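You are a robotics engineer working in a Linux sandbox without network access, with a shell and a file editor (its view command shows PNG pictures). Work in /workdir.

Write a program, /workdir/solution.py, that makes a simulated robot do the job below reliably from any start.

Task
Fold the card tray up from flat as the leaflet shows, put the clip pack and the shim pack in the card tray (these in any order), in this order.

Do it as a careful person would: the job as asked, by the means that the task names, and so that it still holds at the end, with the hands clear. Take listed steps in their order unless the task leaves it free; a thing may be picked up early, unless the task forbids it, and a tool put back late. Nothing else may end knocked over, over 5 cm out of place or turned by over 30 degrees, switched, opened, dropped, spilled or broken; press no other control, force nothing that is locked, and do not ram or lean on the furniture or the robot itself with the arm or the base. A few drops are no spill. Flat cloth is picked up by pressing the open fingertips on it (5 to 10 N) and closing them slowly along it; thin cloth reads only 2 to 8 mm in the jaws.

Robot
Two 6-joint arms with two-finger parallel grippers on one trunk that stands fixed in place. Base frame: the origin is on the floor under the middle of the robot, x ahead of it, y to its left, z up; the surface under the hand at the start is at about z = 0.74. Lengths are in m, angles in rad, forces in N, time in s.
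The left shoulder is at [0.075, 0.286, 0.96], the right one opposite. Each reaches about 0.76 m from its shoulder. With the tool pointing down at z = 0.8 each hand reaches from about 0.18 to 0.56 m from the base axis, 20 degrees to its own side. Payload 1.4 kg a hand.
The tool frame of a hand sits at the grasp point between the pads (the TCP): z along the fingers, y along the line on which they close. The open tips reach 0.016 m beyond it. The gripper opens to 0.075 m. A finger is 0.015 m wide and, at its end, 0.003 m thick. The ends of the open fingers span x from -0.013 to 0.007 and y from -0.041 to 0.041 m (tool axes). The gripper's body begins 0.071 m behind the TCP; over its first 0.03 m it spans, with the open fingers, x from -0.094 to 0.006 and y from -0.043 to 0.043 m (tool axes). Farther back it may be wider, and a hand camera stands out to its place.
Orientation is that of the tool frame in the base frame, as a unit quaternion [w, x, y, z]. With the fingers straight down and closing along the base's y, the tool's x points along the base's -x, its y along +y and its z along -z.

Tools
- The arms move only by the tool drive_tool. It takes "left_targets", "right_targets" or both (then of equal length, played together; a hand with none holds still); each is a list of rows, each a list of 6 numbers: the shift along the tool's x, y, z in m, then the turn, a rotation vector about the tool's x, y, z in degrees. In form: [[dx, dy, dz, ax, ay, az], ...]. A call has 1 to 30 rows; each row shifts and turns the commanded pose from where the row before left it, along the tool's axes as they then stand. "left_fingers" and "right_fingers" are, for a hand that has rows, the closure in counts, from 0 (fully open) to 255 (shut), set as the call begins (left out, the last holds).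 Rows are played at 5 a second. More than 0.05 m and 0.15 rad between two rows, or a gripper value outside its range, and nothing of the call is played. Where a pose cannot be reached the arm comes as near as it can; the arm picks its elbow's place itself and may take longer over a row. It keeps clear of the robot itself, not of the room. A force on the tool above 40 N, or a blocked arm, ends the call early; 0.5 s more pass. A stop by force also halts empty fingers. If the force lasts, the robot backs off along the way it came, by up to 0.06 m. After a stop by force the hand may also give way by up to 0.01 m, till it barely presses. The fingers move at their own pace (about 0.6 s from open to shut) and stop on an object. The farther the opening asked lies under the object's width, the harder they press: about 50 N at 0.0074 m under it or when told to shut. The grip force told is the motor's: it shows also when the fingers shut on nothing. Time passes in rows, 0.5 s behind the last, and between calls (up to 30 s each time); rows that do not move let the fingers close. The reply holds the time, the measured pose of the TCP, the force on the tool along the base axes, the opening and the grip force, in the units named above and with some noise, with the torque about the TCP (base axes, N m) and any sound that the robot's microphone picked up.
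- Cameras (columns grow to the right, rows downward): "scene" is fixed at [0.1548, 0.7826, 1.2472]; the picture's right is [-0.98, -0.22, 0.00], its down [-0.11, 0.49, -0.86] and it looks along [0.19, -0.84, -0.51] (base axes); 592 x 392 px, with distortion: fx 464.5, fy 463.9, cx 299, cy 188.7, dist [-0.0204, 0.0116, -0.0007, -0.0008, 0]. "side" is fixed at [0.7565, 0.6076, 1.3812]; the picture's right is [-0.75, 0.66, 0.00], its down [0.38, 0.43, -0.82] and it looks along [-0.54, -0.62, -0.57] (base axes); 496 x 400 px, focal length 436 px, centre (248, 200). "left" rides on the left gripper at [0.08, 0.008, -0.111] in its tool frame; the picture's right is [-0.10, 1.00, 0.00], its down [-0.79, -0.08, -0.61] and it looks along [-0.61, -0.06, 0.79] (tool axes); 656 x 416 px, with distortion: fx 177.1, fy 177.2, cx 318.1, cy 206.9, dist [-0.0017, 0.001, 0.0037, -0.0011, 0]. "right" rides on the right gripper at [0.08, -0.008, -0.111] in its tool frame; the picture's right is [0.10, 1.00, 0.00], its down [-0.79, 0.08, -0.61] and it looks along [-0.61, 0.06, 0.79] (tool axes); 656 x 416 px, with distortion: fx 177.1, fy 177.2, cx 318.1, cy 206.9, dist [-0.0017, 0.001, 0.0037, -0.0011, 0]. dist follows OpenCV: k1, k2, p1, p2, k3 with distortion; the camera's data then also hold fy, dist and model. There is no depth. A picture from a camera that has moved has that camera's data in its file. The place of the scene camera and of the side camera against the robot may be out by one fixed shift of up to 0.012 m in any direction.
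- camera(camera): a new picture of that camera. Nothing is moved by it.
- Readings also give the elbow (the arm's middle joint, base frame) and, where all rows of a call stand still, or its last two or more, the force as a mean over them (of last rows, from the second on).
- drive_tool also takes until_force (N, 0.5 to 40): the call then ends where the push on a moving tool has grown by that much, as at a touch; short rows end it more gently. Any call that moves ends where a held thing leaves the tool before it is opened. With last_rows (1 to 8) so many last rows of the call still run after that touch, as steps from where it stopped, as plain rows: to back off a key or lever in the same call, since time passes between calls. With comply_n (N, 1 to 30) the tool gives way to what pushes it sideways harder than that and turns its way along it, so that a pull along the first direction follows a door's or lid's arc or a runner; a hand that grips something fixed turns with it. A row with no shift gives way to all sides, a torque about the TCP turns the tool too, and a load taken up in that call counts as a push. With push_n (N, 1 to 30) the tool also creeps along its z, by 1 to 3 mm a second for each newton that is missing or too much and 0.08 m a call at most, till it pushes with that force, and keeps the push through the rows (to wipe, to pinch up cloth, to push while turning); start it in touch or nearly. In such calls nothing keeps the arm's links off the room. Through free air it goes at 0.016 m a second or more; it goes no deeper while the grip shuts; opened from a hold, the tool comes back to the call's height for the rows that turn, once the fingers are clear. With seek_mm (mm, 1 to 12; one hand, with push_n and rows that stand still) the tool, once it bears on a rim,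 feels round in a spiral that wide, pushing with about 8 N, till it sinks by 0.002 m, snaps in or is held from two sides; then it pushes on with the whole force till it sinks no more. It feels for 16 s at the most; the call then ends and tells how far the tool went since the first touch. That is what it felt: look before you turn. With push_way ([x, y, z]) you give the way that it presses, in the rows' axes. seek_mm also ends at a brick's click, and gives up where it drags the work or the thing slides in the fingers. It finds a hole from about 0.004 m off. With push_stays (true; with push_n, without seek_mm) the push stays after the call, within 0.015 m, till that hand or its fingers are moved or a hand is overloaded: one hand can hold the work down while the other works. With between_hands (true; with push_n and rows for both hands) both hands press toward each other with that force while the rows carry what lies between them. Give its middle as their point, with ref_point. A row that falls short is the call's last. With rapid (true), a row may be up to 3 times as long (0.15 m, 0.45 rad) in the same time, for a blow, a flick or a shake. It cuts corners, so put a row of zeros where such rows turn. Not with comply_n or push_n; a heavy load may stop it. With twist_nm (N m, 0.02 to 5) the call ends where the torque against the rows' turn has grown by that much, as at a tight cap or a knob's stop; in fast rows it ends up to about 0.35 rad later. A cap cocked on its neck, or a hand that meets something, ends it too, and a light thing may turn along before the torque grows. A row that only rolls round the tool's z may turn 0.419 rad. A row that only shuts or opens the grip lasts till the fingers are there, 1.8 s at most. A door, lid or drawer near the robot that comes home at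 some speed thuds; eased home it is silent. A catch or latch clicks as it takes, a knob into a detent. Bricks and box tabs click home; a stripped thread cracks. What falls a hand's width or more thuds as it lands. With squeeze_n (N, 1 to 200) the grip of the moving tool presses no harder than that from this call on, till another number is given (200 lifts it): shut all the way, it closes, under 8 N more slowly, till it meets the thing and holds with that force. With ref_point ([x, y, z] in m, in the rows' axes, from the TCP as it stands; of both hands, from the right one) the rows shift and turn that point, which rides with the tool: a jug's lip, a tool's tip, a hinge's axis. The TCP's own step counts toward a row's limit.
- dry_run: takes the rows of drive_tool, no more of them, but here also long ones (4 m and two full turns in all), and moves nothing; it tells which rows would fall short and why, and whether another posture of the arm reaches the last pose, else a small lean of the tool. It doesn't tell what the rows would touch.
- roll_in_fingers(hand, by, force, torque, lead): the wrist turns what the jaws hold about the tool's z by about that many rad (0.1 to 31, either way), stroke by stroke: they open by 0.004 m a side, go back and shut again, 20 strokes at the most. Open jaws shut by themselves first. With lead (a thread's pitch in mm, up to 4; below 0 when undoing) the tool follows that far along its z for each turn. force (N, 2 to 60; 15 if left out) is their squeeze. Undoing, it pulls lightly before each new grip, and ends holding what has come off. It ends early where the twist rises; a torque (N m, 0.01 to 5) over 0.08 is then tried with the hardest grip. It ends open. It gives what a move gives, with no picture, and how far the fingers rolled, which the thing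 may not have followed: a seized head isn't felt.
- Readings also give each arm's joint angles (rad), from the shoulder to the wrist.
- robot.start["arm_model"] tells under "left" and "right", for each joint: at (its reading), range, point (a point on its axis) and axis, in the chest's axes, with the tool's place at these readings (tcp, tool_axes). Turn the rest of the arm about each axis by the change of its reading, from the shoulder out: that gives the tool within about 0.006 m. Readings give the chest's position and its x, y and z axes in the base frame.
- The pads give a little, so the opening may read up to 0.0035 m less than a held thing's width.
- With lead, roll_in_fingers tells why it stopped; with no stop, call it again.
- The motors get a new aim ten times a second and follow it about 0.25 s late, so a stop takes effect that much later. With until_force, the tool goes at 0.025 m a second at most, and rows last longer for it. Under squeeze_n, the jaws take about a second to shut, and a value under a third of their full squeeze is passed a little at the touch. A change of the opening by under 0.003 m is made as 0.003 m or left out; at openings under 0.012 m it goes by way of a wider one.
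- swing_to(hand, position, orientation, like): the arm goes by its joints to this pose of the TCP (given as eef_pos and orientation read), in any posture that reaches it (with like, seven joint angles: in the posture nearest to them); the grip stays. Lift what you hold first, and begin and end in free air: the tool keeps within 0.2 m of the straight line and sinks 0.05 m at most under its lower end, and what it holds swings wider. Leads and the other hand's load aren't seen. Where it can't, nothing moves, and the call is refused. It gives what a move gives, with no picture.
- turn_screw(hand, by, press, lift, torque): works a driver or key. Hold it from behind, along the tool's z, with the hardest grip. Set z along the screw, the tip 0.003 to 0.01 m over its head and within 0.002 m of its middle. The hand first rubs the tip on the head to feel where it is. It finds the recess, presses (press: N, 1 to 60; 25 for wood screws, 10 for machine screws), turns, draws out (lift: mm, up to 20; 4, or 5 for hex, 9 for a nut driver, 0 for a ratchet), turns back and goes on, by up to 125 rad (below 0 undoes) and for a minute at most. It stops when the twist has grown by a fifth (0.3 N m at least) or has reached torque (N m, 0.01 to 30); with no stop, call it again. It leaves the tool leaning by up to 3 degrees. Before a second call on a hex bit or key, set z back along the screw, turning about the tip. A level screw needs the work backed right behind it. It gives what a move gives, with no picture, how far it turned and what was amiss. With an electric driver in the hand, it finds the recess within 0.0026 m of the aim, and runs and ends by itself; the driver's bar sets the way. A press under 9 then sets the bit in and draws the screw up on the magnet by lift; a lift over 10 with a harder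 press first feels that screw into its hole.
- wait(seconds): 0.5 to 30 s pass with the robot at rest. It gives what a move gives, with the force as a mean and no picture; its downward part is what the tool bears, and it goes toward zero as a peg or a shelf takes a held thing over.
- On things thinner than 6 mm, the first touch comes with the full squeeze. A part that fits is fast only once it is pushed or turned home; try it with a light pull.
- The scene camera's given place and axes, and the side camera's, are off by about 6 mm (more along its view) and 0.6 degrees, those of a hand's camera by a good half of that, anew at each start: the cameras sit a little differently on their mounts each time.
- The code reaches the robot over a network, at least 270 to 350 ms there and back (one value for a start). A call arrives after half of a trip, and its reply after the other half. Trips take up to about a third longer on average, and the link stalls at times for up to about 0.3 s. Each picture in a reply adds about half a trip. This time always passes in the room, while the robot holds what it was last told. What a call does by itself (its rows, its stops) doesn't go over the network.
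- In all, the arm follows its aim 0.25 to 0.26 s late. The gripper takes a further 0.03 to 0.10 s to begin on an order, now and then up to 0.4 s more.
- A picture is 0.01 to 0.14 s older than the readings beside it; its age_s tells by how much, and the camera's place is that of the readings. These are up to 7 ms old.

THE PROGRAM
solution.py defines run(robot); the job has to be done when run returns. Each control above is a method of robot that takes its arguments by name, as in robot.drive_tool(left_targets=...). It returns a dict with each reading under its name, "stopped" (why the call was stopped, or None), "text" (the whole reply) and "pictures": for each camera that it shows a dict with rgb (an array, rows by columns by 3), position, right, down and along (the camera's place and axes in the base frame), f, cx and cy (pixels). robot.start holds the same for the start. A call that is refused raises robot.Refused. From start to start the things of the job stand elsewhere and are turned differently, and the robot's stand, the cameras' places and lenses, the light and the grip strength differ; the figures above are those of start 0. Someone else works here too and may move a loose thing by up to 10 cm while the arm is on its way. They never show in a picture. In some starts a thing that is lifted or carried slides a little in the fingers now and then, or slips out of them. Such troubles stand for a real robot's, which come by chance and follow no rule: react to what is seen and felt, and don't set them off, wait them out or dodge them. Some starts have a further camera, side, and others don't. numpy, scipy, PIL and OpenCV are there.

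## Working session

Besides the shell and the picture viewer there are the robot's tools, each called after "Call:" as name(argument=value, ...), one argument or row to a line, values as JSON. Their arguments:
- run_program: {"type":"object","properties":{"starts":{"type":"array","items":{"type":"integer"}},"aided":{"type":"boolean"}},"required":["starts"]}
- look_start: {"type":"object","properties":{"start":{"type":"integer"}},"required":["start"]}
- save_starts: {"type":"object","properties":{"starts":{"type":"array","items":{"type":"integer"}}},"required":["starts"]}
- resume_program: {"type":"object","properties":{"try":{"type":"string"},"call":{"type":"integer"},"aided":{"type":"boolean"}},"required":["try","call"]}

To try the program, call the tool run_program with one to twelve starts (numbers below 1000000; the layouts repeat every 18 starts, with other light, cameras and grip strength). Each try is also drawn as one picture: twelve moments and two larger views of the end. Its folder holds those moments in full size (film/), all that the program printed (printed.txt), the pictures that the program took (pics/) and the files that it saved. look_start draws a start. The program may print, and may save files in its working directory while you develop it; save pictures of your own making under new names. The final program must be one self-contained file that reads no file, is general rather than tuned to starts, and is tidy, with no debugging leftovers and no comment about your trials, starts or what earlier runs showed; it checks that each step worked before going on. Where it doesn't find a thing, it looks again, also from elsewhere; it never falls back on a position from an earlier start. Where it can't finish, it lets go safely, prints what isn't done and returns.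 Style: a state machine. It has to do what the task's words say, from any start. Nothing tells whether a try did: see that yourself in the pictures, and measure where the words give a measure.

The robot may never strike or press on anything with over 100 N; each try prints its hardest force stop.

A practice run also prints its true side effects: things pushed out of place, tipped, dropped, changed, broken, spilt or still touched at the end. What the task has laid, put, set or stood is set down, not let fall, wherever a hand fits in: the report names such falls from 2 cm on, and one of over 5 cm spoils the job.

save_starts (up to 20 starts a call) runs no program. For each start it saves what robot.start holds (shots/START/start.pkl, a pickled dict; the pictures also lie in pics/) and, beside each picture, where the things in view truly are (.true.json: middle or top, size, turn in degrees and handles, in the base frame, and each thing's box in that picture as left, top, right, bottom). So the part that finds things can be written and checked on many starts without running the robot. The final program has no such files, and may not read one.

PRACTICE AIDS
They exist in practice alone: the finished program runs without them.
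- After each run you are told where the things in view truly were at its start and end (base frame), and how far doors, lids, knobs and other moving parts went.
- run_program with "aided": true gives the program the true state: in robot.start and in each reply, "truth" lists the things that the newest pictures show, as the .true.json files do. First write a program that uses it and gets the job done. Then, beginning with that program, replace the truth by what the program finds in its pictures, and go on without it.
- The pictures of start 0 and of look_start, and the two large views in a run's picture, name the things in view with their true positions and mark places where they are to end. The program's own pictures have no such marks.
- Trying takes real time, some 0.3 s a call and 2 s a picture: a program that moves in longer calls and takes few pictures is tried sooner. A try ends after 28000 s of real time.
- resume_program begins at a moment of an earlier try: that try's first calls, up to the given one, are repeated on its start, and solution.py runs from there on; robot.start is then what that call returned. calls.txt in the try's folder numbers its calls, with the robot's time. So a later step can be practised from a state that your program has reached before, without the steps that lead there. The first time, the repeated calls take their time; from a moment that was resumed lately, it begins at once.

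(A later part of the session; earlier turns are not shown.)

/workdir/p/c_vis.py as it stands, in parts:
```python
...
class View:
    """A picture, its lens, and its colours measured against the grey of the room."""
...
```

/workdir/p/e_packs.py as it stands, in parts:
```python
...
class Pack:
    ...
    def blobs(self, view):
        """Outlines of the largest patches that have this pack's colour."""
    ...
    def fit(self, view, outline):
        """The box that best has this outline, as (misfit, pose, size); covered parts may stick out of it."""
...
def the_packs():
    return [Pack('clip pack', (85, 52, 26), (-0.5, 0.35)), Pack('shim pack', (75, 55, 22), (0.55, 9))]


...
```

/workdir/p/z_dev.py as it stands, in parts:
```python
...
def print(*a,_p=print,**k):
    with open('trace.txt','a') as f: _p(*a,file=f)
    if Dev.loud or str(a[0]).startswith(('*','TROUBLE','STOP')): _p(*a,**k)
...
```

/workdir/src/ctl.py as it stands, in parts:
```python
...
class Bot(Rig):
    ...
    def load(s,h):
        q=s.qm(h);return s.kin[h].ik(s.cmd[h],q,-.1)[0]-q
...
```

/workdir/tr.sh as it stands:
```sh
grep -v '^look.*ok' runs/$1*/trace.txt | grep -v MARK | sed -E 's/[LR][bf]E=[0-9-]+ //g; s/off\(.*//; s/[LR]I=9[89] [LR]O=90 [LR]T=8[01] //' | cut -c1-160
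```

```bash
cd /workdir; cat lib.py | head -40; python3 - <<'P'
import pickle,numpy as np
np.set_printoptions(precision=3,suppress=True,linewidth=200)
S=pickle.load(open('runs/073_start19/states.pkl','rb'))
for k,s in S.items():
    a=s['rig']['arms']['left']['d']
    print(k,a['lag'][0],a['lag'][1])
L=pickle.load(open('runs/073_start19/log.pkl','rb'))['log']
for e in L:
    if e['kind']=='drive_tool' and (305<=e['n']<=316 or 440<=e['n']<=454):
        r=e['r'];print(e['n'],np.array(r['left_joint angles']),np.array(r['left_eef_pos']),np.array(r['left_elbow']),r['left_ft_force'],[l for l in r['text'].split('\n') if 'allow' in l])
P
```

```text
import glob,pickle,numpy as np,cv2,sys,time
src=''.join(open(n).read() for n in sorted(glob.glob('/workdir/p/[a-y]_*.py')))
exec(src)
np.set_printoptions(precision=3, suppress=True, linewidth=200)
def true_angles(truth,tray):
    A={};T={t['name']:t for t in truth or []}
    for n,t in T.items():
        if 'now' not in t: continue
        x,y,_=apply(inv(tray),t['pivot']);side=1 if x>0 else -1;end=1 if y>0 else -1
        A[('ear',side,end) if 'ear' in n else ('outer',end) if 'outer' in n else ('inner',end) if 'inner' in n else ('top',end) if 'top' in n else ('wall',side)]=t['now']
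    return A
def fmt(A): return 'W %3.0f %3.0f | E %3.0f %3.0f %3.0f %3.0f | L %3.0f %3.0f %3.0f | R %3.0f %3.0f %3.0f'%tuple(A.get(k,np.nan) for k in FOLDS)
survey0 [0.004 0.02  0.013 0.013 0.011 0.01 ] [-0.004 -0.02  -0.013 -0.013 -0.011 -0.01 ]
centre14 [0.007 0.026 0.011 0.01  0.013 0.008] [-0.001 -0.012 -0.027 -0.018 -0.008 -0.009]
calibrate27 [0.006 0.021 0.013 0.007 0.014 0.008] [ 0.001 -0.021 -0.015 -0.014 -0.001 -0.004]
inspect57 [ 0.006  0.019  0.015 -0.     0.012  0.013] [-0.003 -0.013 -0.01  -0.014 -0.015 -0.011]
tip_wall66 [0.004 0.019 0.011 0.005 0.011 0.011] [-0.005 -0.016 -0.018 -0.007 -0.013 -0.014]
inspect82 [0.008 0.018 0.011 0.005 0.012 0.012] [-0.005 -0.016 -0.016 -0.02  -0.013 -0.011]
tip_wall91 [0.008 0.019 0.016 0.007 0.012 0.012] [-0.005 -0.02  -0.015 -0.018 -0.013 -0.011]
inspect108 [0.009 0.017 0.009 0.007 0.014 0.011] [-0.005 -0.02  -0.013 -0.017 -0.014 -0.007]
raise_wall117 [0.007 0.02  0.013 0.005 0.013 0.014] [-0.002 -0.019 -0.012 -0.016 -0.014 -0.01 ]
inspect140 [0.002 0.019 0.009 0.007 0.015 0.017] [ 0.002 -0.019 -0.019 -0.012 -0.013 -0.011]
tip_wall149 [0.005 0.018 0.012 0.007 0.012 0.016] [ 0.002 -0.022 -0.016 -0.015 -0.014 -0.011]
inspect164 [0.005 0.035 0.012 0.022 0.011 0.016] [-0.005 -0.022 -0.042 -0.015 -0.014 -0.008]
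tip_wall173 [0.005 0.035 0.002 0.013 0.012 0.014] [-0.001 -0.014 -0.042 -0.01  -0.012 -0.011]
inspect190 [0.005 0.025 0.002 0.006 0.012 0.014] [-0.005 -0.014 -0.017 -0.01  -0.012 -0.008]
raise_wall199 [0.005 0.025 0.009 0.007 0.011 0.011] [-0.004 -0.017 -0.017 -0.012 -0.014 -0.012]
inspect223 [0.006 0.028 0.004 0.008 0.013 0.01 ] [-0.004 -0.017 -0.017 -0.007 -0.012 -0.009]
fold_ears232 [0.004 0.027 0.007 0.008 0.011 0.011] [-0.004 -0.021 -0.023 -0.009 -0.011 -0.012]
inspect256 [0.004 0.015 0.004 0.009 0.014 0.013] [-0.005 -0.02  -0.016 -0.011 -0.015 -0.011]
fold_ears265 [0.004 0.021 0.007 0.009 0.013 0.012] [-0.005 -0.023 -0.026 -0.006 -0.014 -0.011]
inspect290 [0.004 0.016 0.01  0.009 0.008 0.003] [-0.005 -0.026 -0.026 -0.011 -0.014 -0.011]
lift_flap299 [ 0.028  0.04  -0.001  0.057  0.08   0.027] [ 0.043  0.022 -0.013  0.013 -0.014  0.011]
inspect336 [0.047 0.077 0.023 0.078 0.128 0.025] [0.01  0.04  0.018 0.02  0.154 0.022]
lift_flap345 [0.04  0.101 0.023 0.078 0.116 0.027] [0.01  0.064 0.01  0.038 0.13  0.018]
inspect389 [0.024 0.036 0.045 0.008 0.189 0.064] [-0.006  0.053  0.05   0.025  0.185  0.052]
lift_flap398 [0.037 0.06  0.032 0.008 0.165 0.047] [-0.006  0.077  0.026  0.039  0.161  0.032]
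inspect428 [0.025 0.04  0.043 0.001 0.189 0.064] [-0.007  0.056  0.041  0.034  0.19   0.055]
roll_end437 [0.036 0.064 0.027 0.001 0.165 0.046] [-0.007  0.08   0.017  0.045  0.166  0.033]
grippedleft [0.008 0.06  0.035 0.09  0.15  0.024] [0.03  0.073 0.043 0.022 0.169 0.027]
inspect489 [0.012 0.04  0.023 0.025 0.163 0.043] [0.018 0.045 0.041 0.021 0.199 0.054]
roll_end498 [0.036 0.064 0.02  0.025 0.139 0.036] [0.018 0.069 0.028 0.037 0.175 0.031]
inspect546 [0.012 0.046 0.017 0.072 0.157 0.035] [0.042 0.062 0.038 0.011 0.173 0.046]
roll_end555 [0.034 0.07  0.017 0.072 0.133 0.033] [0.042 0.086 0.015 0.04  0.149 0.028]
inspect603 [0.01  0.051 0.013 0.09  0.152 0.024] [0.049 0.062 0.033 0.023 0.164 0.049]
centre612 [0.034 0.075 0.019 0.09  0.128 0.027] [0.049 0.086 0.011 0.045 0.14  0.028]
inspect625 [0.018 0.119 0.011 0.083 0.164 0.003] [0.052 0.072 0.009 0.041 0.104 0.031]
roll_end634 [0.032 0.13  0.007 0.086 0.156 0.043] [0.056 0.078 0.012 0.047 0.097 0.021]
inspect681 [0.008 0.082 0.007 0.088 0.152 0.029] [0.049 0.076 0.036 0.019 0.145 0.045]
roll_end690 [0.032 0.106 0.019 0.088 0.128 0.033] [0.049 0.095 0.025 0.037 0.121 0.027]
inspect738 [0.008 0.06  0.011 0.095 0.149 0.024] [0.047 0.065 0.043 0.022 0.169 0.047]
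centre747 [0.033 0.084 0.019 0.095 0.126 0.029] [0.047 0.089 0.019 0.039 0.145 0.027]
inspect760 [0.016 0.126 0.009 0.087 0.162 0.005] [0.049 0.073 0.012 0.034 0.116 0.03 ]
roll_end769 [0.031 0.131 0.008 0.09  0.154 0.046] [0.054 0.074 0.019 0.042 0.102 0.02 ]
end [0.031 0.131 0.008 0.09  0.154 0.046] [0.054 0.074 0.019 0.042 0.102 0.02 ]
305 [-0.019  0.065  0.     1.958  1.009  1.431 -0.4  ] [0.33  0.299 0.926] [0.097 0.301 1.223] [2.6, 0.6, 0.6] ["right joints allow a turn about the tool's z of: [1.396, -2.793]"]
306 [0.065 0.51  0.    1.677 0.838 1.461 0.101] [0.426 0.254 0.856] [0.208 0.29  1.19 ] [-5.4, 0.1, -0.7] ["left joints allow a turn about the tool's z of: [2.269, -1.92]"]
308 [0.065 0.51  0.    1.677 0.838 1.489 0.101] [0.426 0.258 0.855] [0.208 0.29  1.191] [0.1, 0.7, -0.3] ["left joints allow a turn about the tool's z of: [2.269, -1.92]"]
309 [0.087 0.665 0.    1.73  0.658 1.344 0.099] [0.425 0.226 0.79 ] [0.242 0.284 1.168] [0.8, 0.3, 1.4] ["left joints allow a turn about the tool's z of: [2.269, -1.92]"]
310 [0.082 0.71  0.    1.766 0.607 1.346 0.089] [0.416 0.23  0.767] [0.252 0.284 1.16 ] [-0.9, -0.4, 3.7] ["left joints allow a turn about the tool's z of: [2.269, -1.92]"]
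311 [0.138 0.712 0.    1.751 0.588 1.372 0.161] [0.421 0.21  0.768] [0.251 0.273 1.16 ] [-3.4, 1.0, 1.6] ["left joints allow a turn about the tool's z of: [2.269, -1.92]"]
312 [0.126 0.707 0.    1.772 0.555 1.377 0.148] [0.424 0.215 0.765] [0.25  0.276 1.161] [2.9, -1.3, 13.2] ["left joints allow a turn about the tool's z of: [2.269, -1.92]"]
313 [0.106 0.71  0.    1.785 0.55  1.494 0.11 ] [0.423 0.243 0.758] [0.251 0.279 1.16 ] [-0.2, 3.2, 9.3] ["left joints allow a turn about the tool's z of: [2.269, -1.92]"]
314 [0.129 0.738 0.    1.74  0.6   1.569 0.136] [0.423 0.246 0.757] [0.256 0.275 1.155] [-1.3, -0.9, 18.1] ["left joints allow a turn about the tool's z of: [2.269, -1.92]"]
315 [0.197 0.756 0.    1.712 0.634 1.721 0.222] [0.423 0.243 0.757] [0.257 0.26  1.152] [-3.7, 0.0, 16.1] ["left joints allow a turn about the tool's z of: [2.443, -1.745]"]
316 [0.26  0.801 0.    1.653 0.702 1.864 0.305] [0.423 0.24  0.756] [0.263 0.246 1.144] [-5.2, 0.1, 14.3] ["left joints allow a turn about the tool's z of: [2.443, -1.745]"]
441 [-0.024  0.155  0.     1.963  0.969  1.555 -0.347] [0.333 0.319 0.902] [0.121 0.301 1.221] [4.7, -0.2, -0.1] ["right joints allow a turn about the tool's z of: [1.396, -2.793]"]
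442 [-0.024  0.155  0.     1.963  0.969  1.555 -0.346] [0.333 0.319 0.902] [0.121 0.301 1.221] [4.0, 0.1, -0.4] ["right joints allow a turn about the tool's z of: [1.396, -2.793]"]
443 [-0.024  0.155  0.     1.963  0.969  1.555 -0.346] [0.332 0.319 0.902] [0.121 0.301 1.221] [3.9, 0.4, 0.3] ["right joints allow a turn about the tool's z of: [1.396, -2.793]"]
444 [-0.024  0.155  0.     1.963  0.969  1.555 -0.346] [0.332 0.319 0.902] [0.121 0.301 1.221] [3.6, -0.2, 0.8] ["right joints allow a turn about the tool's z of: [1.396, -2.793]"]
445 [-0.33   0.859  0.     1.445  1.222  0.798 -0.513] [0.404 0.311 0.834] [0.268 0.371 1.133] [-5.3, -3.0, -0.2] ["left joints allow a turn about the tool's z of: [1.571, -2.618]"]
446 [-0.215  0.96   0.     1.548  0.916  0.752 -0.34 ] [0.411 0.263 0.771] [0.291 0.35  1.111] [2.4, 1.3, -0.9] ["left joints allow a turn about the tool's z of: [1.745, -2.443]"]
447 [-0.22   0.902  0.     1.597  0.885  0.766 -0.333] [0.41  0.266 0.78 ] [0.282 0.35  1.124] [4.5, 2.1, -2.5] ["left joints allow a turn about the tool's z of: [1.745, -2.443]"]
448 [-0.185  0.826  0.     1.641  0.881  0.77  -0.262] [0.407 0.252 0.8  ] [0.27  0.339 1.139] [4.1, 4.2, -1.9] ["left joints allow a turn about the tool's z of: [1.745, -2.443]"]
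449 [-0.11   0.731  0.     1.717  0.784  0.768 -0.122] [0.409 0.222 0.817] [0.255 0.322 1.156] [3.6, 3.7, -1.2] ["left joints allow a turn about the tool's z of: [1.92, -2.269]"]
450 [-0.017  0.67   0.     1.759  0.677  0.766  0.026] [0.414 0.186 0.831] [0.244 0.303 1.167] [4.6, 2.2, -1.4] ["left joints allow a turn about the tool's z of: [2.094, -2.094]"]
451 [0.023 0.663 0.    1.787 0.604 0.766 0.094] [0.415 0.17  0.828] [0.242 0.296 1.168] [4.0, 5.0, -1.4] ["left joints allow a turn about the tool's z of: [2.269, -1.92]"]
452 [0.096 0.616 0.    1.791 0.59  0.93  0.178] [0.415 0.16  0.827] [0.232 0.283 1.175] [4.2, 3.1, 1.4] ["left joints allow a turn about the tool's z of: [2.269, -1.92]"]
453 [0.162 0.593 0.    1.78  0.606 1.11  0.243] [0.416 0.157 0.822] [0.226 0.273 1.179] [-1.4, 1.2, 1.1] ["left joints allow a turn about the tool's z of: [2.443, -1.745]"]
454 [0.19  0.583 0.    1.756 0.627 1.145 0.276] [0.419 0.15  0.829] [0.222 0.269 1.18 ] [-0.9, 2.3, -1.6] ["left joints allow a turn about the tool's z of: [2.443, -1.745]"]
```

```bash
cd /workdir; ls runs/073_start19 runs/073_start19/film | head -40
```

```text
runs/073_start19:
calls.txt
film
film.png
log.pkl
pics
printed.txt
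solution.py
states.pkl
trace.txt

runs/073_start19/film:
00_0s.png
01_43s.png
02_97s.png
03_160s.png
04_260s.png
05_413s.png
06_574s.png
07_749s.png
08_926s.png
09_1140s.png
10_1407s.png
11_1722s.png
```

```bash
cd /workdir; python3 - <<'P'
import pickle,numpy as np
np.set_printoptions(precision=3,suppress=True,linewidth=200)
L=pickle.load(open('runs/073_start19/log.pkl','rb'))['log']
for e in L:
    if e['kind']=='drive_tool' and (280<=e['n']<=298):
        r=e['r'];print(e['n'],e['a'],np.array(r['left_eef_pos']),np.array(r['left_orientation']),r['left_ft_force'],r['stopped'])
e=[e for e in L if e['n']==283][0];print(e['r']['text'])
P
sed -n 280,292p runs/073_start19/calls.txt | cut -c1-200; grep -c "held thing" runs/07*/log.pkl
```

```text
280 {} [0.403 0.108 0.758] [ 0.086 -0.015  0.987 -0.134] [0.2, -0.2, 21.8] None
281 {'right_fingers': 153, 'squeeze_n': 200} [0.403 0.108 0.758] [ 0.086 -0.015  0.987 -0.134] [-0.4, -1.1, 20.9] None
282 {'right_fingers': 0, 'squeeze_n': 200} [0.403 0.108 0.758] [ 0.086 -0.015  0.987 -0.135] [0.5, -0.9, 21.1] None
283 {'squeeze_n': 28, 'right_fingers': 214} [0.404 0.106 0.761] [ 0.088 -0.015  0.986 -0.141] [-1.0, 0.6, 4.3] stopped in row 6 (right hand): the held thing left the tool; the commanded pose is now the measured one
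284 {'squeeze_n': 28, 'right_fingers': 214} [0.404 0.106 0.761] [ 0.087 -0.014  0.986 -0.141] [0.0, 0.0, 1.5] stopped in row 1 (right hand): the held thing left the tool; the commanded pose is now the measured one
285 {'squeeze_n': 28, 'right_fingers': 214} [0.404 0.106 0.762] [ 0.087 -0.014  0.986 -0.141] [-0.3, 0.1, 1.7] None
286 {'right_fingers': 0, 'squeeze_n': 200} [0.404 0.105 0.761] [ 0.087 -0.014  0.986 -0.141] [-0.2, -0.1, 1.0] None
287 {} [0.404 0.105 0.761] [ 0.087 -0.014  0.986 -0.142] [-0.7, 0.7, 0.1] None
288 {} [0.404 0.105 0.762] [ 0.087 -0.014  0.986 -0.142] [-0.3, 0.1, 0.5] None
289 {} [0.439 0.084 0.823] [ 0.155 -0.012  0.966 -0.209] [2.5, -1.6, -2.1] None
290 {} [0.442 0.095 0.913] [ 0.182 -0.017  0.958 -0.222] [-0.6, -0.7, -2.5] None
291 {'left_fingers': 255, 'squeeze_n': 200} [0.428 0.109 0.922] [ 0.079  0.011  0.982 -0.171] [-6.0, 0.9, -1.5] None
293 {'left_fingers': 0, 'squeeze_n': 200} [0.441 0.149 0.925] [ 0.151  0.7    0.697 -0.039] [6.0, -1.4, 0.8] None
295 {} [0.332 0.299 0.927] [ 0.071  0.195  0.977 -0.056] [4.8, -0.9, 0.2] None
296 {'right_fingers': 255, 'squeeze_n': 200} [0.331 0.299 0.927] [ 0.069  0.193  0.977 -0.057] [4.8, 0.3, 0.5] None
298 {'right_fingers': 0, 'squeeze_n': 200} [0.331 0.299 0.927] [ 0.069  0.193  0.977 -0.057] [3.4, -0.6, 0.8] None
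t: 666.2
left_eef_pos: [0.4044, 0.1061, 0.7611]
left_orientation: [0.088, -0.015, 0.986, -0.141]
left_ft_force: [-1.0, 0.6, 4.3]
left_mean force: [0.46, -0.25, 21.02]
left_moment: [0.01, -0.01, 0.0]
left_grip_width: 0.0
left_gripper_force: 44.3
left_joint angles: [0.387, 0.661, 0.0, 1.899, 0.305, 1.382, 0.443]
left_elbow: [0.2291, 0.2309, 1.1679]
right_eef_pos: [0.3615, -0.0146, 0.7918]
right_orientation: [-0.241, 0.672, -0.651, -0.259]
right_ft_force: [-0.3, 1.2, -0.6]
right_mean force: [-3.57, -0.75, 1.69]
right_moment: [-0.03, -0.03, -0.02]
right_grip_width: 0.0109
right_gripper_force: 0.4
right_joint angles: [0.597, 0.543, 0.0, 2.025, 0.143, 0.969, -0.871]
right_elbow: [0.189, -0.2121, 1.186]
right joints allow a turn about the tool's z of: [2.967, -1.047]
chest position: [-0.0004, 0.0001, 0.96]
chest axes: [[1.0, 0.0, 0.0001], [0.0, 1.0, 0.0], [-0.0001, 0.0, 1.0]]
stopped in row 6 (right hand): the held thing left the tool; the commanded pose is now the measured one
280 657.5 s drive_tool
281 659.0 s drive_tool
282 662.2 s drive_tool
283 666.2 s drive_tool
284 667.6 s drive_tool
285 668.6 s drive_tool
286 670.2 s drive_tool
287 673.5 s drive_tool
288 677.5 s drive_tool
289 679.5 s drive_tool
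290 681.5 s drive_tool
291 683.4 s drive_tool
292 683.7 s camera
runs/070_start13/log.pkl:0
runs/071_start10/log.pkl:0
runs/071_start2/log.pkl:0
runs/071_start8/log.pkl:0
runs/071_start9/log.pkl:0
runs/072_start1/log.pkl:0
runs/072_start13/log.pkl:0
runs/072_start3/log.pkl:0
runs/072_start5/log.pkl:0
runs/073_start0/log.pkl:0
runs/073_start19/log.pkl:6
runs/073_start21/log.pkl:0
runs/073_start31/log.pkl:0
```

```bash
cd /workdir; grep -v '^look.*ok' runs/073_start21/trace.txt | sed -E 's/[LR][bf]E=[0-9-]+ //g; s/[LR]I=(9[89]|100) [LR]O=90 [LR]T=8[01] //g' | cut -c1-170 | awk 'NR<30'; echo ...; grep -v '^look.*ok' runs/073_start21/trace.txt | sed -E 's/[LR][bf]E=[0-9-]+ //g; s/[LR]I=(9[89]|100) [LR]O=90 [LR]T=8[01] //g' | cut -c1-170 | tail -n 25
```

```text
MARK survey0 ()
look r 11 FAILED q0.69 a1.00 s2 tip (0 -0 -0) tray(359 169 28) off(1 -8 1)
look r 14 FAILED q0.88 a1.00 s2 tip (-0 0 0) tray(359 169 28) off(-1 -8 1)
clip pack m13 (447 461 737 16) T(448 469 740 16 0) 14 |  tray(359 169 28) off(-1 -8 1)
shim pack m14 (452 -203 735 -24) T(450 -200 740 -25 0) 14 |  tray(359 169 28) off(-1 -8 1)
MARK park14 ('shim pack',)
see shim pack m8 (454 -206 735 -25) T(450 -200 740 -25 0) 17 r p(-91 -367 89) e(-1 -1 1) F(-5 1 -0) w74.9 |  tray(359 169 28) off(-1 -8 1)
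see shim pack m10 (455 -206 736 -24) T(450 -200 740 -25 0) 19 r p(-91 -368 38) e(-2 3 -2) F(1 -0 1) w74.9 |  tray(359 169 28) off(-1 -8 1)
grip (455 -206 736 -24) T(449 -202 740 -25 0) 23 r p(-90 -373 -3) e(-1 -1 -0) F(-2 2 4) w54.6 |  tray(359 169 28) off(-1 -8 1)
carried (455 -206 736 -24) T(410 -397 824 -16 2) 26 r p(-218 -524 82) e(-6 0 -6) F(-3 3 -3) w54.6 |  tray(359 169 28) off(-1 -8 1)
low (455 -206 736 -24) T(409 -395 747 -16 2) 28 r p(-217 -522 5) e(-6 3 -6) F(-0 0 -1) w54.6 |  tray(359 169 28) off(-1 -8 1)
down (455 -206 736 -24) T(409 -395 742 -16 2) 29 r p(-217 -522 0) e(-5 2 -4) F(-1 -1 0) w54.6 |  tray(359 169 28) off(-1 -8 1)
down (455 -206 736 -24) T(411 -395 740 -16 2) 30 r p(-216 -523 -2) e(-4 2 -1) F(-2 -1 4) w54.6 |  tray(359 169 28) off(-1 -8 1)
open (455 -206 736 -24) T(411 -395 740 -16 0) 31 r p(-214 -524 -1) e(-2 0 -1) F(-0 -1 0) w68.6 |  tray(359 169 28) off(-1 -8 1)
MARK centre35 ()
MARK centre47 ()
MARK calibrate59 ()
MARK inspect89 ()
M 98 W 0 0 E 0 0 0 0 L 0 0 0 R 0 0 0 <- T W 0 0 E 0 0 0 0 L 0 0 0 R 0 0 0 tray(394 68 1) off(-2 -4 -0)
MARK tip_wall98 (-1,)
pinch 109 l p(-105 70 -4) e(-8 4 -2) F(-1 1 27) w63.7 |  tray(391 69 1) off(1 -5 -0)
lift12 110 l p(-100 69 6) e(-6 2 -1) F(-4 -0 26) w63.0 | f=16 tray(391 69 1) off(1 -5 -0)
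lift22 111 l p(-99 68 12) e(-5 2 -0) F(-4 1 23) w59.2 | f=26 tray(391 69 1) off(1 -5 -0)
MARK inspect114 ()
M 123 W 7 0 E 0 0 0 0 L 0 0 0 R 0 0 0 <- T W 8 0 E 0 0 0 0 L 0 0 0 R 0 0 0 tray(396 67 0) off(-2 -4 -0)
MARK tip_wall123 (-1,)
pinch 134 l p(-105 72 -6) e(-8 6 -4) F(-2 0 28) w63.3 | f=8 tray(392 68 1) off(2 -5 -1)
lift14 135 l p(-100 69 7) e(-6 3 -1) F(-3 -0 23) w60.5 | f=27 tray(392 68 1) off(2 -5 -1)
lift28 136 l p(-96 68 15) e(-3 2 -0) F(-4 -0 21) w58.1 | f=42 tray(392 68 1) off(2 -5 -1)
...
roll 494 r p(-1 -76 38) e(5 9 -7) F(-5 -5 3) w56.7 | RI=22 RO=90 RT=93 b=90 f=91 tray(394 69 2) off(-8 -9 0)
roll 495 r p(-2 -79 26) e(4 8 -5) F(1 1 4) w48.6 | RI=30 RO=90 RT=100 b=90 f=91 tray(394 69 2) off(-8 -9 0)
roll 496 r p(-3 -87 18) e(3 6 -6) F(0 1 4) w35.3 | RI=49 RO=90 RT=100 b=90 f=91 tray(394 69 2) off(-8 -9 0)
r2 496 r p(-3 -87 18) e(3 6 -6) F(0 1 4) w35.3 | RI=49 RO=90 RT=100 b=90 f=91 tray(394 69 2) off(-8 -9 0)
shut 497 r p(-4 -101 18) e(2 3 -1) F(6 4 4) w8.4 | RI=107 RO=90 RT=73 b=90 f=91 tray(393 69 3) off(-7 -9 -1)
  ! 499 heard: click, click
slide 499 r p(-4 -101 16) e(2 4 -0) F(3 3 11) w9.5 | b=90 f=91 tray(393 69 3) off(-7 -9 -1)
MARK inspect505 ()
look l 509 FAILED q0.68 a0.74 s1 tip (0 0 0) tray(393 69 3) off(-4 -4 -0)
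M 514 W 93 91 E 91 102 91 91 L 99 69 90 R 91 73 98 <- T W 91 90 E 90 90 90 90 L 90 81 99 R 90 80 99 tray(393 69 3) off(-4 -4 -0)
MARK stow514 ('clip pack',)
see clip pack m12 (446 462 739 16) T(448 469 740 16 0) 517 l p(76 390 92) e(1 -4 -3) F(-4 -2 1) w74.9 | b=90 f=91 tray(393 69 3) off(-4 -4 -0)
see clip pack m17 (446 463 740 16) T(448 469 740 16 0) 519 l p(79 391 47) e(1 -3 -2) F(1 -1 2) w74.9 | b=90 f=91 tray(393 69 3) off(-4 -4 -0)
grip (446 463 740 16) T(448 468 740 16 0) 523 l p(79 396 5) e(0 0 1) F(-1 -1 4) w51.4 | b=90 f=91 tray(393 69 3) off(-4 -4 -0)
carried (446 463 740 16) T(378 114 832 3 1) 526 l p(-8 46 97) e(-4 4 -2) F(-4 4 -2) w51.4 | b=90 f=91 tray(393 69 3) off(-4 -4 -0)
low (446 463 740 16) T(377 115 752 3 1) 529 l p(-9 47 17) e(-6 5 -4) F(0 -0 0) w51.4 | b=90 f=91 tray(393 69 3) off(-3 -4 -0)
down (446 463 740 16) T(378 114 747 3 1) 530 l p(-8 46 13) e(-4 4 -3) F(0 -0 1) w51.4 | b=90 f=91 tray(393 69 3) off(-3 -4 -0)
down (446 463 740 16) T(378 114 743 3 1) 531 l p(-8 46 8) e(-5 4 -1) F(-1 1 4) w51.4 | b=90 f=91 tray(393 69 3) off(-3 -4 -0)
down (446 463 740 16) T(380 113 743 3 0) 532 l p(-6 44 7) e(-2 2 4) F(-1 1 6) w51.4 | b=90 f=91 tray(395 68 3) off(-5 -3 -0)
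open (446 463 740 16) T(380 113 743 3 0) 533 l p(-5 45 5) e(-2 3 0) F(0 -0 1) w65.5 | b=90 f=91 tray(395 68 3) off(-5 -3 -0)
MARK inspect535 ()
M 544 W 93 91 E 91 101 95 90 L 99 66 84 R 92 72 100 <- T W 91 90 E 90 90 90 90 L 90 81 99 R 90 80 99 tray(395 68 3) off(-3 -4 -0)
* The tray is folded and both packs are in it.
MARK end ()
cpu 83
```

```bash
cd /workdir; cat p/e_packs.py p/f_porter.py
```

```text
# ---------------------------------------------------------------- keeping track of the packs

COMPASS = np.array([(cosd(a), sind(a)) for a in range(0, 360, 12)]).T
UNIT_BOX = np.array(list(itertools.product((-0.5, 0.5), (-0.5, 0.5), (0, 1))))


class Pack:
    """A small carton. Its frame lies under its middle, with X along it; the jaws take it across."""

    def __init__(self, name, size, warmth):
        self.name, self.warmth = name, warmth
        self.shapes = [np.array(size), np.array(size)[[0, 2, 1]]]
        self.size, self.pose = self.shapes[0], None

    def outline(self, at, margin=0):
        """Points round the pack, halfway up, if it lay at this pose."""
        corners = np.array([(1, 1, 1), (1, -1, 1), (-1, -1, 1), (-1, 1, 1)]) * (self.size / 2 + (margin, margin, 0))
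        return apply(at, np.vstack(np.linspace(corners, np.roll(corners, 1, 0), 12)) / 1000)

    def blobs(self, view):
        """Outlines of the largest patches that have this pack's colour."""
        warm, greenish = blur(view.warm, 0.7), blur(view.greenish, 0.7)
        sure = (greenish > 0.25) & (warm > self.warmth[0]) & (warm < self.warmth[1])
        sure = cv2.morphologyEx(sure.astype(np.uint8), cv2.MORPH_OPEN, np.ones((3, 3))) > 0
        light = np.exp(blur(view.light, 0.7))
        tint = greenish * light
        tinted = (tint > 0.45 * cv2.dilate(tint, disc(5))) & (tint > 0.085 * np.maximum(light, view.white))
        count, labels = cv2.connectedComponents(cv2.dilate((tinted | sure).astype(np.uint8), disc(3)))
        votes = np.bincount(labels[sure], minlength=count)
        found = [np.argwhere((labels == label) & tinted)[:, ::-1] for label in np.argsort(-votes)[:3] if votes[label] > 25]
        return [cv2.convexHull(np.ascontiguousarray(pixels, np.int32))[:, 0] for pixels in found if len(pixels) > 40]

    def fit(self, view, outline):
        """The box that best has this outline, as (misfit, pose, size); covered parts may stick out of it."""
        centre = view.on_plane(outline.mean(0), TABLE + 0.012)
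        if centre is None or not (-0.1 < centre[0] < 0.9 and abs(centre[1]) < 0.85):
            return np.inf, None, None
        reach = outline @ COMPASS
        beyond = (outline[reach.argmax(0)] + 3 * COMPASS.T).astype(np.float32)[None]
        bare = cv2.remap(((view.clear > 0) & (view.card < 0.5)).astype(np.float32), beyond, None, cv2.INTER_NEAREST)[0]
        scale = 0.5 + 0.012 * np.sqrt(cv2.contourArea(outline))
        eye = inv(view.pose)

        def misfit(p, size):
            box = apply(eye @ flat_pose(p[0], p[1], p[2], p[3]), UNIT_BOX * size / 1000)
            over = ((view.project(box) @ COMPASS).max(0) - reach.max(0) - 0.3) / scale
            return np.r_[np.where(over > 0, 0.1 + 0.9 * bare, 1) * over, np.full(4, (p[3] - TABLE) / 0.004)]

        fits = [(least_squares(misfit, [*centre[:2], yaw, TABLE], x_scale=[0.01, 0.01, 10, 0.01], args=(size,),
                               loss='soft_l1', max_nfev=20), size)
                for size in self.shapes for yaw in (0, 60, 120)]
        found, size = min(fits, key=lambda fit: fit[0].cost + fit[1][2] / 4)
        doubt = 15 * (1 - bare.mean()) + 20 * np.linalg.norm(centre - view.pose[:3, 3])
        return found.cost + doubt, flat_pose(*found.x), size

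    def find(self, views):
        """Take the pack's pose from the picture that shows it best; False if none does."""
        fits = [self.fit(view, outline) for view in views for outline in self.blobs(view)]
        self.misfit, found, size = min(fits, key=lambda fit: fit[0], default=(np.inf, None, None))
        if self.misfit > 50:
            return False
        if self.pose is not None and abs(wrap(yaw_of(found) - yaw_of(self.pose), 360)) > 90:
            found = found @ pose(Rz(180))
        self.pose, self.size = found, size
        return True


def the_packs():
    return [Pack('clip pack', (85, 52, 26), (-0.5, 0.35)), Pack('shim pack', (75, 55, 22), (0.55, 9))]


class Bench:
    """A map of the bench top: how far each place lies inside the sharp edges that most pictures show round it."""
    FRAME, HALF, STEP = flat_pose(0.35, 0, 0, TABLE), (400, 750), 5

    def __init__(self, views, tray):
        points = grid(*self.HALF, self.STEP)
        rough, known = 0, 0
        for view in views:
            card = (blur(view.card, 1) > 0.4) & (np.exp(view.light) > 0.4 * view.white)
            lying = cv2.dilate(np.maximum(view.coloured(), card), disc(17))
            clear = cv2.erode(np.maximum(view.clear, lying), disc(19))
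            edges = (np.hypot(*np.gradient(blur(view.light, 1.3) - blur(view.light, 3.5))) > 0.009) * (lying == 0) * clear
            edges, clear = view.sample(inv(view.pose) @ self.FRAME, points, edges, clear)
            distance = np.linalg.norm(apply(self.FRAME, points) - view.pose[:3, 3], axis=-1)
            weight = (clear > 0.99) * np.clip((0.7 - distance) / 0.3, 0, 1)
            rough, known = rough + weight * cv2.dilate(edges, disc(5)), known + weight
        _, labels, stats, _ = cv2.connectedComponentsWithStats((rough > 0.45 * known - 0.1).astype(np.uint8))
        free = ((labels == 0) | (stats[labels, cv2.CC_STAT_AREA] < 250)).astype(np.uint8)
        labels = cv2.connectedComponents(cv2.erode(free, disc(11)))[1]
        under = labels[self.cells(apply(tray, grid(120, 220, 20)))]
        top = cv2.dilate((labels == np.bincount(under[under > 0], minlength=2).argmax()).astype(np.uint8), disc(11))
        self.room = self.STEP * np.subtract(*(cv2.distanceTransform(part, cv2.DIST_L2, 3) for part in (top, 1 - top)))

    def cells(self, points):
        cells = np.clip(1000 * apply(inv(self.FRAME), points)[..., :2] + self.HALF, 0, 2 * np.array(self.HALF))
        return tuple(np.moveaxis(np.round(cells / self.STEP).astype(int), -1, 0)[::-1])

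    def room_at(self, points):
        """The distance (mm) of points from the bench top's edge, below 0 for those beyond it."""
        return self.room[self.cells(points)]

    def best_pose(self, x, y, points):
        """A pose at (x, y), turned only as far as it takes to bring these points (mm) over the bench top."""
        def cost(T):
            return np.maximum(0, 10 - self.room_at(apply(T, np.array(points) / 1000))).sum() + 9 * abs(yaw_of(T))
        return min((flat_pose(x, y, yaw) for yaw in range(-14, 15, 7)), key=cost)

    def leads(self, start, end):
        """Whether a pack can slide from the place start to the place end."""
        way = np.linspace(start, end, 60)
        return self.room_at(end) > 45 and self.room_at(way).min() >= min(30, self.room_at(start) - 5)


# ---------------------------------------------------------------- moving the packs

GRIP_FORCE = 14
CARRY = 92
PADS = (0, 0, 0.008)


class Porter:
    """Plans and makes the moves of a pack. Its poses are in the robot's base frame."""

    def __init__(self, rig, eyes, packs):
        self.rig, self.eyes, self.packs = rig, eyes, packs
        self.bench = None
        self.carried = None

    def move(self, hand, T, *pace, **options):
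        self.rig.move({hand: T}, *pace, frame=BASE, **options)

    def obstacles(self, pack):
        """The raised panels and the other pack, as boxes of (frame's inverse, low corner, high corner)."""
        boxes = [(inv(self.rig.tray), corners.min(0) - 0.004, corners.max(0) + 0.004)
                 for corners in panels(self.eyes.angles).values() if corners[:, 2].max() > 0.008]
        for other in self.packs:
            if other is not pack and other.pose is not None:
                boxes.append((inv(other.pose), *(UNIT_BOX[[0, -1]] * (other.size + 4) / 1000)))
        return boxes

    def clear(self, pack, points):
        return not any(inside(apply(T, points), low, high).any() for T, low, high in self.obstacles(pack))

    def possible(self, hand, pack, T, gap):
        """Whether the hand can come down onto the pose T."""
        points = np.vstack([apply(raised(T, height), hand_points(gap)) for height in (0, 30)])
        return (points[:, 2].min() > TABLE - 0.012 and self.clear(pack, points)
                and self.rig.arms[hand].fits(raised(T, CARRY), T))

    def grips(self, pack, at):
        """Ways to take the pack if it lay at this pose, as (hand, the pack's pose, the tool's pose in it)."""
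        for hand in sorted(HANDS, key=lambda hand: -SIGN[hand] * at[1, 3]):
            for lean, turn in itertools.product((20, 30, 40), (0, 180)):
                grip = tool((0, 0, pack.size[2] - 11), 0, 0, -lean, PADS)
                if self.possible(hand, pack, at @ pose(Rz(turn)) @ grip, OPEN):
                    yield hand, at @ pose(Rz(turn)), grip

    def tray_spots(self, hand, pack):
        """Places on the tray's floor for the pack, those at the hand's own end first."""
        s = SIGN[hand]
        for x, y in itertools.product((-6, 4, -16), (42, -42, 47, -47, 36, -36, 25, -25, 10, -10)):
            yield self.rig.tray @ pose(p=(x / 1000, s * y / 1000, 0))

    def bench_spots(self, hand, pack, wanted):
        """Free places on the bench that pass the test `wanted`, those beside the hand first."""
        s, (x, _, z) = SIGN[hand], pack.pose[:3, 3]
        places = itertools.product(np.arange(min(x, 0.42), 0.64, 0.02), s * np.arange(0, 0.56, 0.02))
        for x, y in sorted(places, key=lambda p: np.hypot(p[0] - 0.42, p[1] - s * 0.4)):
            for turn in (0, 30, -30):
                spot = flat_pose(x, y, np.degrees(np.arctan2(y - s * 0.3, x - 0.06)) + turn, z)
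                if wanted(spot) and self.bench.room_at(spot[:3, 3]) > 50:
                    yield spot

    def plan(self, pack, spots):
        """A grip, and one of spots(hand) where the pack can be set down with it; None if there is none."""
        for hand, at, grip in self.grips(pack, pack.pose):
            for spot in itertools.islice(spots(hand), 40):
                if (self.clear(pack, pack.outline(spot, 7))
                        and self.possible(hand, pack, spot @ grip, pack.size[1] + 12)):
                    pack.pose = at
                    return hand, grip, spot
        return None

    def approach(self, hand, pack, grip, gap):
        """Come down towards a pose in the pack's frame, seeing again and again where the pack is."""
        for height in (CARRY, 45):
            before = pack.pose
            self.move(hand, raised(before @ grip, height), 35, 0.13, gap=gap, free=True)
            if not pack.find([self.rig.view(hand)]):
                pack.pose = None
                raise Trouble('the %s is not where it was' % pack.name)
            say('see %s m%.0f %s' % (pack.name, pack.misfit, pk(pack)), hand)
            moved = to_six(inv(before) @ pack.pose)
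            if np.linalg.norm(moved[:2]) > (0.06 if height == CARRY else 0.02) or abs(moved[5]) > 0.4:
                return False
            if not self.rig.arms[hand].fits(pack.pose @ grip):
                return False
        self.move(hand, raised(pack.pose @ grip, 32), 15, free=True)
        return True

    def check_hold(self, hand, pack):
        if abs(self.rig.arms[hand].gap - pack.size[1]) > 7:
            self.carried = None
            raise Trouble('the %s is not in the jaws' % pack.name)

    def take(self, hand, pack, grip):
        """Pick the pack up; False if it turns out to lie elsewhere."""
        if not self.approach(hand, pack, grip, OPEN):
            self.move(hand, raised(self.rig.arms[hand].goal, 50), 20)
            return False
        T = pack.pose @ grip
        self.move(hand, raised(T, 8), 8, free=True)
        self.move(hand, T, 4)
        self.move(hand, T, gap=0, squeeze_n=GRIP_FORCE, still=6)
        say('grip ' + pk(pack), hand)
        self.check_hold(hand, pack)
        self.carried = hand, pack, T
        self.move(hand, raised(T, 15), 5, still=3)
        self.check_hold(hand, pack)
        return True

    def carry(self, hand, pack, T):
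        """Bring the pack over the tray's rim to above the tool's pose T."""
        up = self.rig.arms[hand].goal.copy()
        up[2, 3] = T[2, 3] + CARRY / 1000
        self.move(hand, up, 18)
        self.check_hold(hand, pack)
        self.move(hand, raised(T, CARRY), 22, 0.1, free=True)
        say('carried ' + pk(pack), hand)
        self.check_hold(hand, pack)

    def set_down(self, hand, pack, T):
        """Lower the pack till it bears on something, and let go."""
        arm = self.rig.arms[hand]
        self.move(hand, raised(T, CARRY), free=True)
        self.move(hand, raised(T, 14), 12, still=2)
        say('low ' + pk(pack), hand)
        if arm.now()[2, 3] > T[2, 3] + 0.026:
            raise Trouble('something is in the way of the %s' % pack.name)
        for height in range(8, -30, -6):
            before = arm.reading[2, 3]
            self.move(hand, raised(T, height), 3, still=2)
            say('down ' + pk(pack), hand)
            if before - arm.reading[2, 3] < 0.003 and height < 8:
                break
        else:
            self.check_hold(hand, pack)
            raise Trouble('nothing bears the %s' % pack.name)
        self.move(hand, raised(T, height + 1), gap=pack.size[1] + 13, still=4)
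        self.carried = None
        say('open ' + pk(pack), hand)
        self.move(hand, raised(T, 30), 6)
        self.move(hand, raised(T, CARRY), 20)

    def put_back(self):
        """Return a pack that is still in the jaws to where it was taken from."""
        if self.carried:
            hand, pack, T = self.carried
            self.carried = None
            self.rig.arms[hand].relax()
            with contextlib.suppress(Trouble):
                self.carry(hand, pack, T)
                self.set_down(hand, pack, T)

    def plan_slide(self, pack):
        """A hand, its pose on top of the pack, and a shift that brings the pack to where it can be taken."""
        start, tray = pack.pose[:3, 3], self.rig.tray[:3, 3]
        ways = [length * np.array([cosd(a), sind(a), 0]) for length in (0.08, 0.13, 0.18) for a in range(0, 360, 20)]
        ways = [way for way in ways if (start + way)[0] >= min(start[0], tray[0])
                and self.bench.leads(start, start + way)
                and all(self.clear(pack, pack.outline(pose(p=share * way) @ pack.pose, 5)) for share in (0.5, 1))]
        ways.sort(key=lambda way: np.linalg.norm(way) + 0.5 * np.linalg.norm(start + way - tray))
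        helpful = (way for way in ways
                   if all(any(self.grips(pack, pose(p=share * way) @ pack.pose)) for share in (0.7, 1)))
        hand = 'left' if start[1] > 0 else 'right'
        outwards = pose(Rz(np.degrees(np.arctan2(start[1] - SIGN[hand] * 0.3, start[0] - 0.06))), start)
        for way in itertools.chain(helpful, sorted(ways, key=lambda way: np.linalg.norm(start + way - tray))[:5]):
            for lean, turn in itertools.product((20, 35, 0, 50, -15), (0, 40, -40, 80, -80)):
                T = outwards @ tool((0, 0, pack.size[2]), turn, 0, -lean)
                if all(self.possible(hand, pack, pose(p=share * way) @ T, 0) for share in (0, 0.5, 1)):
                    return hand, inv(pack.pose) @ T, way
        raise Trouble('the %s is out of reach' % pack.name)

    def slide(self, pack):
        """Draw a pack that no hand can take nearer, with the closed fingers pressed on its top."""
        hand, touch, way = self.plan_slide(pack)
        say('slide %s' % L1(1000 * way), hand)
        if self.approach(hand, pack, touch, 0):
            T = pack.pose @ touch
            self.move(hand, raised(T, 10), 10, free=True)
            self.move(hand, raised(T, -2), 3, push=(0, 0, -5), still=1)
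            T = pose(p=way) @ T
            self.move(hand, raised(T, -2), 8, push=2 * way / np.linalg.norm(way) - (0, 0, 5), still=2)
            self.move(hand, raised(T, 10), 3, push=(0, 0, 0))
            self.move(hand, raised(T, CARRY), 20, free=True)
            pack.pose = pose(p=way) @ pack.pose
            pack.find([self.rig.view(hand)])
            say('slid ' + pk(pack), hand)
        else:
            self.move(hand, raised(self.rig.arms[hand].goal, 50), 20)
```

```bash
cd /workdir; cat tp2.py | head -40; cat p/c_vis.py | head -90
```

```text
from lib import *
import json
rows=[]
for s in (1,4,7,13,20,32):
    st=pickle.load(open(f'shots/{s}/start.pkl','rb'));r=[]
    for p in the_packs():
      for n in('scene','right','left','side'):
        im=np.zeros((200,240,3),np.uint8)
        if n in st['pictures']:
            v=View(st['pictures'][n]);B=p.blobs(v)
            if B:
                c=B[0].mean(0);k=200/max(40,1.3*np.ptp(B[0],axis=0).max());M=np.array([[k,0,120-k*c[0]],[0,k,100-k*c[1]]])
                im=cv2.warpAffine(st['pictures'][n]['rgb'][...,::-1].copy(),M,(240,200),flags=cv2.INTER_CUBIC)
                cv2.polylines(im,[(B[0]*k+M[:,2]).astype(np.int32)],True,(0,0,255),1)
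        r.append(im)
    rows.append(np.hstack(r))
cv2.imwrite('v/a.png',np.vstack(rows))
# ---------------------------------------------------------------- pictures

CARD_WARMTH = 0.37


def blur(image, sigma):
    return cv2.GaussianBlur(image, (0, 0), sigma)


def disc(size):
    return cv2.getStructuringElement(cv2.MORPH_ELLIPSE, (size, size))


def grid(half_x, half_y, step):
    """Points (m) of a level plane as a picture, rows along Y; the arguments are in mm."""
    x, y = np.meshgrid(np.arange(-half_x, half_x + step / 2, step), np.arange(-half_y, half_y + step / 2, step))
    return np.stack([x, y, 0 * x], -1) / 1000


class View:
    """A picture, its lens, and its colours measured against the grey of the room."""

    def __init__(self, picture):
        self.lens = picture
        self.pose = from_axes([picture[key] for key in ('right', 'down', 'along')], picture['position'])
        red, green, blue = np.log(picture['rgb'].astype(np.float32) + 3).transpose(2, 0, 1)
        self.light = (red + green + blue) / 3
        warm, greenish = red - blue, green - (red + blue) / 2
        soft_warm, soft_light = blur(warm, 1.5), blur(self.light, 1.5)
        bright = (soft_light > np.percentile(soft_light, 90) - 0.9) & (picture['rgb'].max(2) < 250)
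        grey = np.percentile(soft_warm[bright], 30)
        for _ in range(3):
            neutral = bright & (np.abs(soft_warm - grey) < 0.15)
            grey = np.median(soft_warm[neutral])
        glare = np.clip((blur(picture['rgb'].max(2).astype(np.float32), 1) - 243) / 10, 0, 1)
        self.warm = (warm - grey * (1 - glare)) * (1 + 0.4 * glare)
        self.greenish = greenish - np.median(greenish[neutral])
        self.card = np.where(blur(self.greenish, 1) < 0.2, self.warm / CARD_WARMTH, 0).astype(np.float32)
        self.white = np.exp(np.median(soft_light[neutral]))
        dark = (soft_warm - grey < CARD_WARMTH / 2) & (np.exp(soft_light) < 0.6 * self.white)
        dark = cv2.morphologyEx(dark.astype(np.uint8), cv2.MORPH_OPEN, disc(7))
        self.clear = 1 - cv2.dilate(dark, disc(9)).astype(np.float32)

    def coloured(self):
        """A mask over everything green or yellow, with the labels on it."""
        mask = cv2.morphologyEx((blur(self.greenish, 1) > 0.18).astype(np.uint8), cv2.MORPH_OPEN, np.ones((2, 2)))
        for outline in cv2.findContours(mask, cv2.RETR_EXTERNAL, cv2.CHAIN_APPROX_SIMPLE)[0]:
            cv2.fillConvexPoly(mask, cv2.convexHull(outline), 1)
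        return mask

    def project(self, points):
        """Pixels of points that are given in the camera's frame."""
        lens = self.lens
        depth = np.maximum(points[..., 2], 1e-3)
        x, y = points[..., 0] / depth, points[..., 1] / depth
        k1, k2, p1, p2, k3 = lens.get('dist', np.zeros(5))
        r = np.minimum(x * x + y * y, 6)
        scale = 1 + r * (k1 + r * (k2 + r * k3))
        xs, ys = np.clip(x, -3, 3), np.clip(y, -3, 3)
        return np.stack([lens['f'] * (x * scale + 2 * p1 * xs * ys + p2 * (r + 2 * xs * xs)) + lens['cx'],
                         lens.get('fy', lens['f']) * (y * scale + p1 * (r + 2 * ys * ys) + 2 * p2 * xs * ys)
                         + lens['cy']], -1)

    def on_plane(self, pixel, height):
        """Roughly where a pixel's ray meets a level plane, or None if it does not."""
        lens = self.lens
        ray = self.pose[:3, :3] @ np.r_[(pixel - (lens['cx'], lens['cy'])) / lens['f'], 1]
        return self.pose[:3, 3] + ray * (height - self.pose[2, 3]) / ray[2] if ray[2] < -0.1 else None

    def sample(self, T, points, *maps):
        """The maps' values at a grid of points, which T takes into the camera's frame."""
        at = self.project(apply(T, points)).astype(np.float32)
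        return [cv2.remap(m, at[..., 0], at[..., 1], cv2.INTER_LINEAR) for m in maps]


def match(evidence, template, yaws, step):
    """Slide and turn a template over the evidence; both are centred pictures with step mm a pixel.

    Gives the best score and the template's pose against the evidence's centre.
    """
    size = int(np.hypot(*template.shape)) | 1
    padded = cv2.copyMakeBorder(evidence, *[size // 2] * 4, cv2.BORDER_CONSTANT)
    centre = (np.array(template.shape[::-1]) - 1) / 2
    best = (-np.inf, None)
    for yaw in yaws:
        turn = cv2.getRotationMatrix2D(tuple(centre), -float(yaw), 1)
        turn[:, 2] += size // 2 - centre
        _, score, _, at = cv2.minMaxLoc(
            cv2.matchTemplate(padded, cv2.warpAffine(template, turn, (size, size)), cv2.TM_CCORR))
        if score > best[0]:
```

```bash
cd /workdir; cat > fp1.py <<'P'
from lib import *
r=sys.argv[1];a,b=map(int,sys.argv[2].split(':'))
L=pickle.load(open(f'runs/{r}/log.pkl','rb'))['log'];ims=[]
for e in L:
    if e['kind']=='cam' and a<=e['n']<=b:
        v=View(e['c']);im=e['c']['rgb'][...,::-1].copy()
        for p,c in zip(the_packs(),((0,0,255),(255,0,0))):
            for B in p.blobs(v):
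                m,T,s=p.fit(v,B);cv2.polylines(im,[B],True,c,1);cv2.putText(im,'%.0f'%m,tuple(B.mean(0).astype(int)),0,.5,c,1)
                print(e['n'],p.name,'%.0f'%m,None if T is None else T[:3,3],s)
        ims.append(im)
while len(ims)%2: ims.append(0*ims[0])
cv2.imwrite('v/a.png',np.vstack([np.hstack(ims[i:i+2]) for i in range(0,len(ims),2)]))
P
python3 fp1.py 073_start21 535:545
```

```text
537 clip pack 21 [0.388 0.113 0.74 ] [85 52 26]
537 shim pack 43 [ 0.395 -0.349  0.737] [75 55 22]
539 clip pack 21 [0.38  0.1   0.741] [85 52 26]
539 shim pack 32 [0.382 0.119 0.743] [75 22 55]
542 clip pack 22 [0.375 0.12  0.741] [85 52 26]
544 clip pack 30 [0.369 0.132 0.74 ] [85 52 26]
544 shim pack 36 [0.373 0.106 0.74 ] [75 22 55]
```

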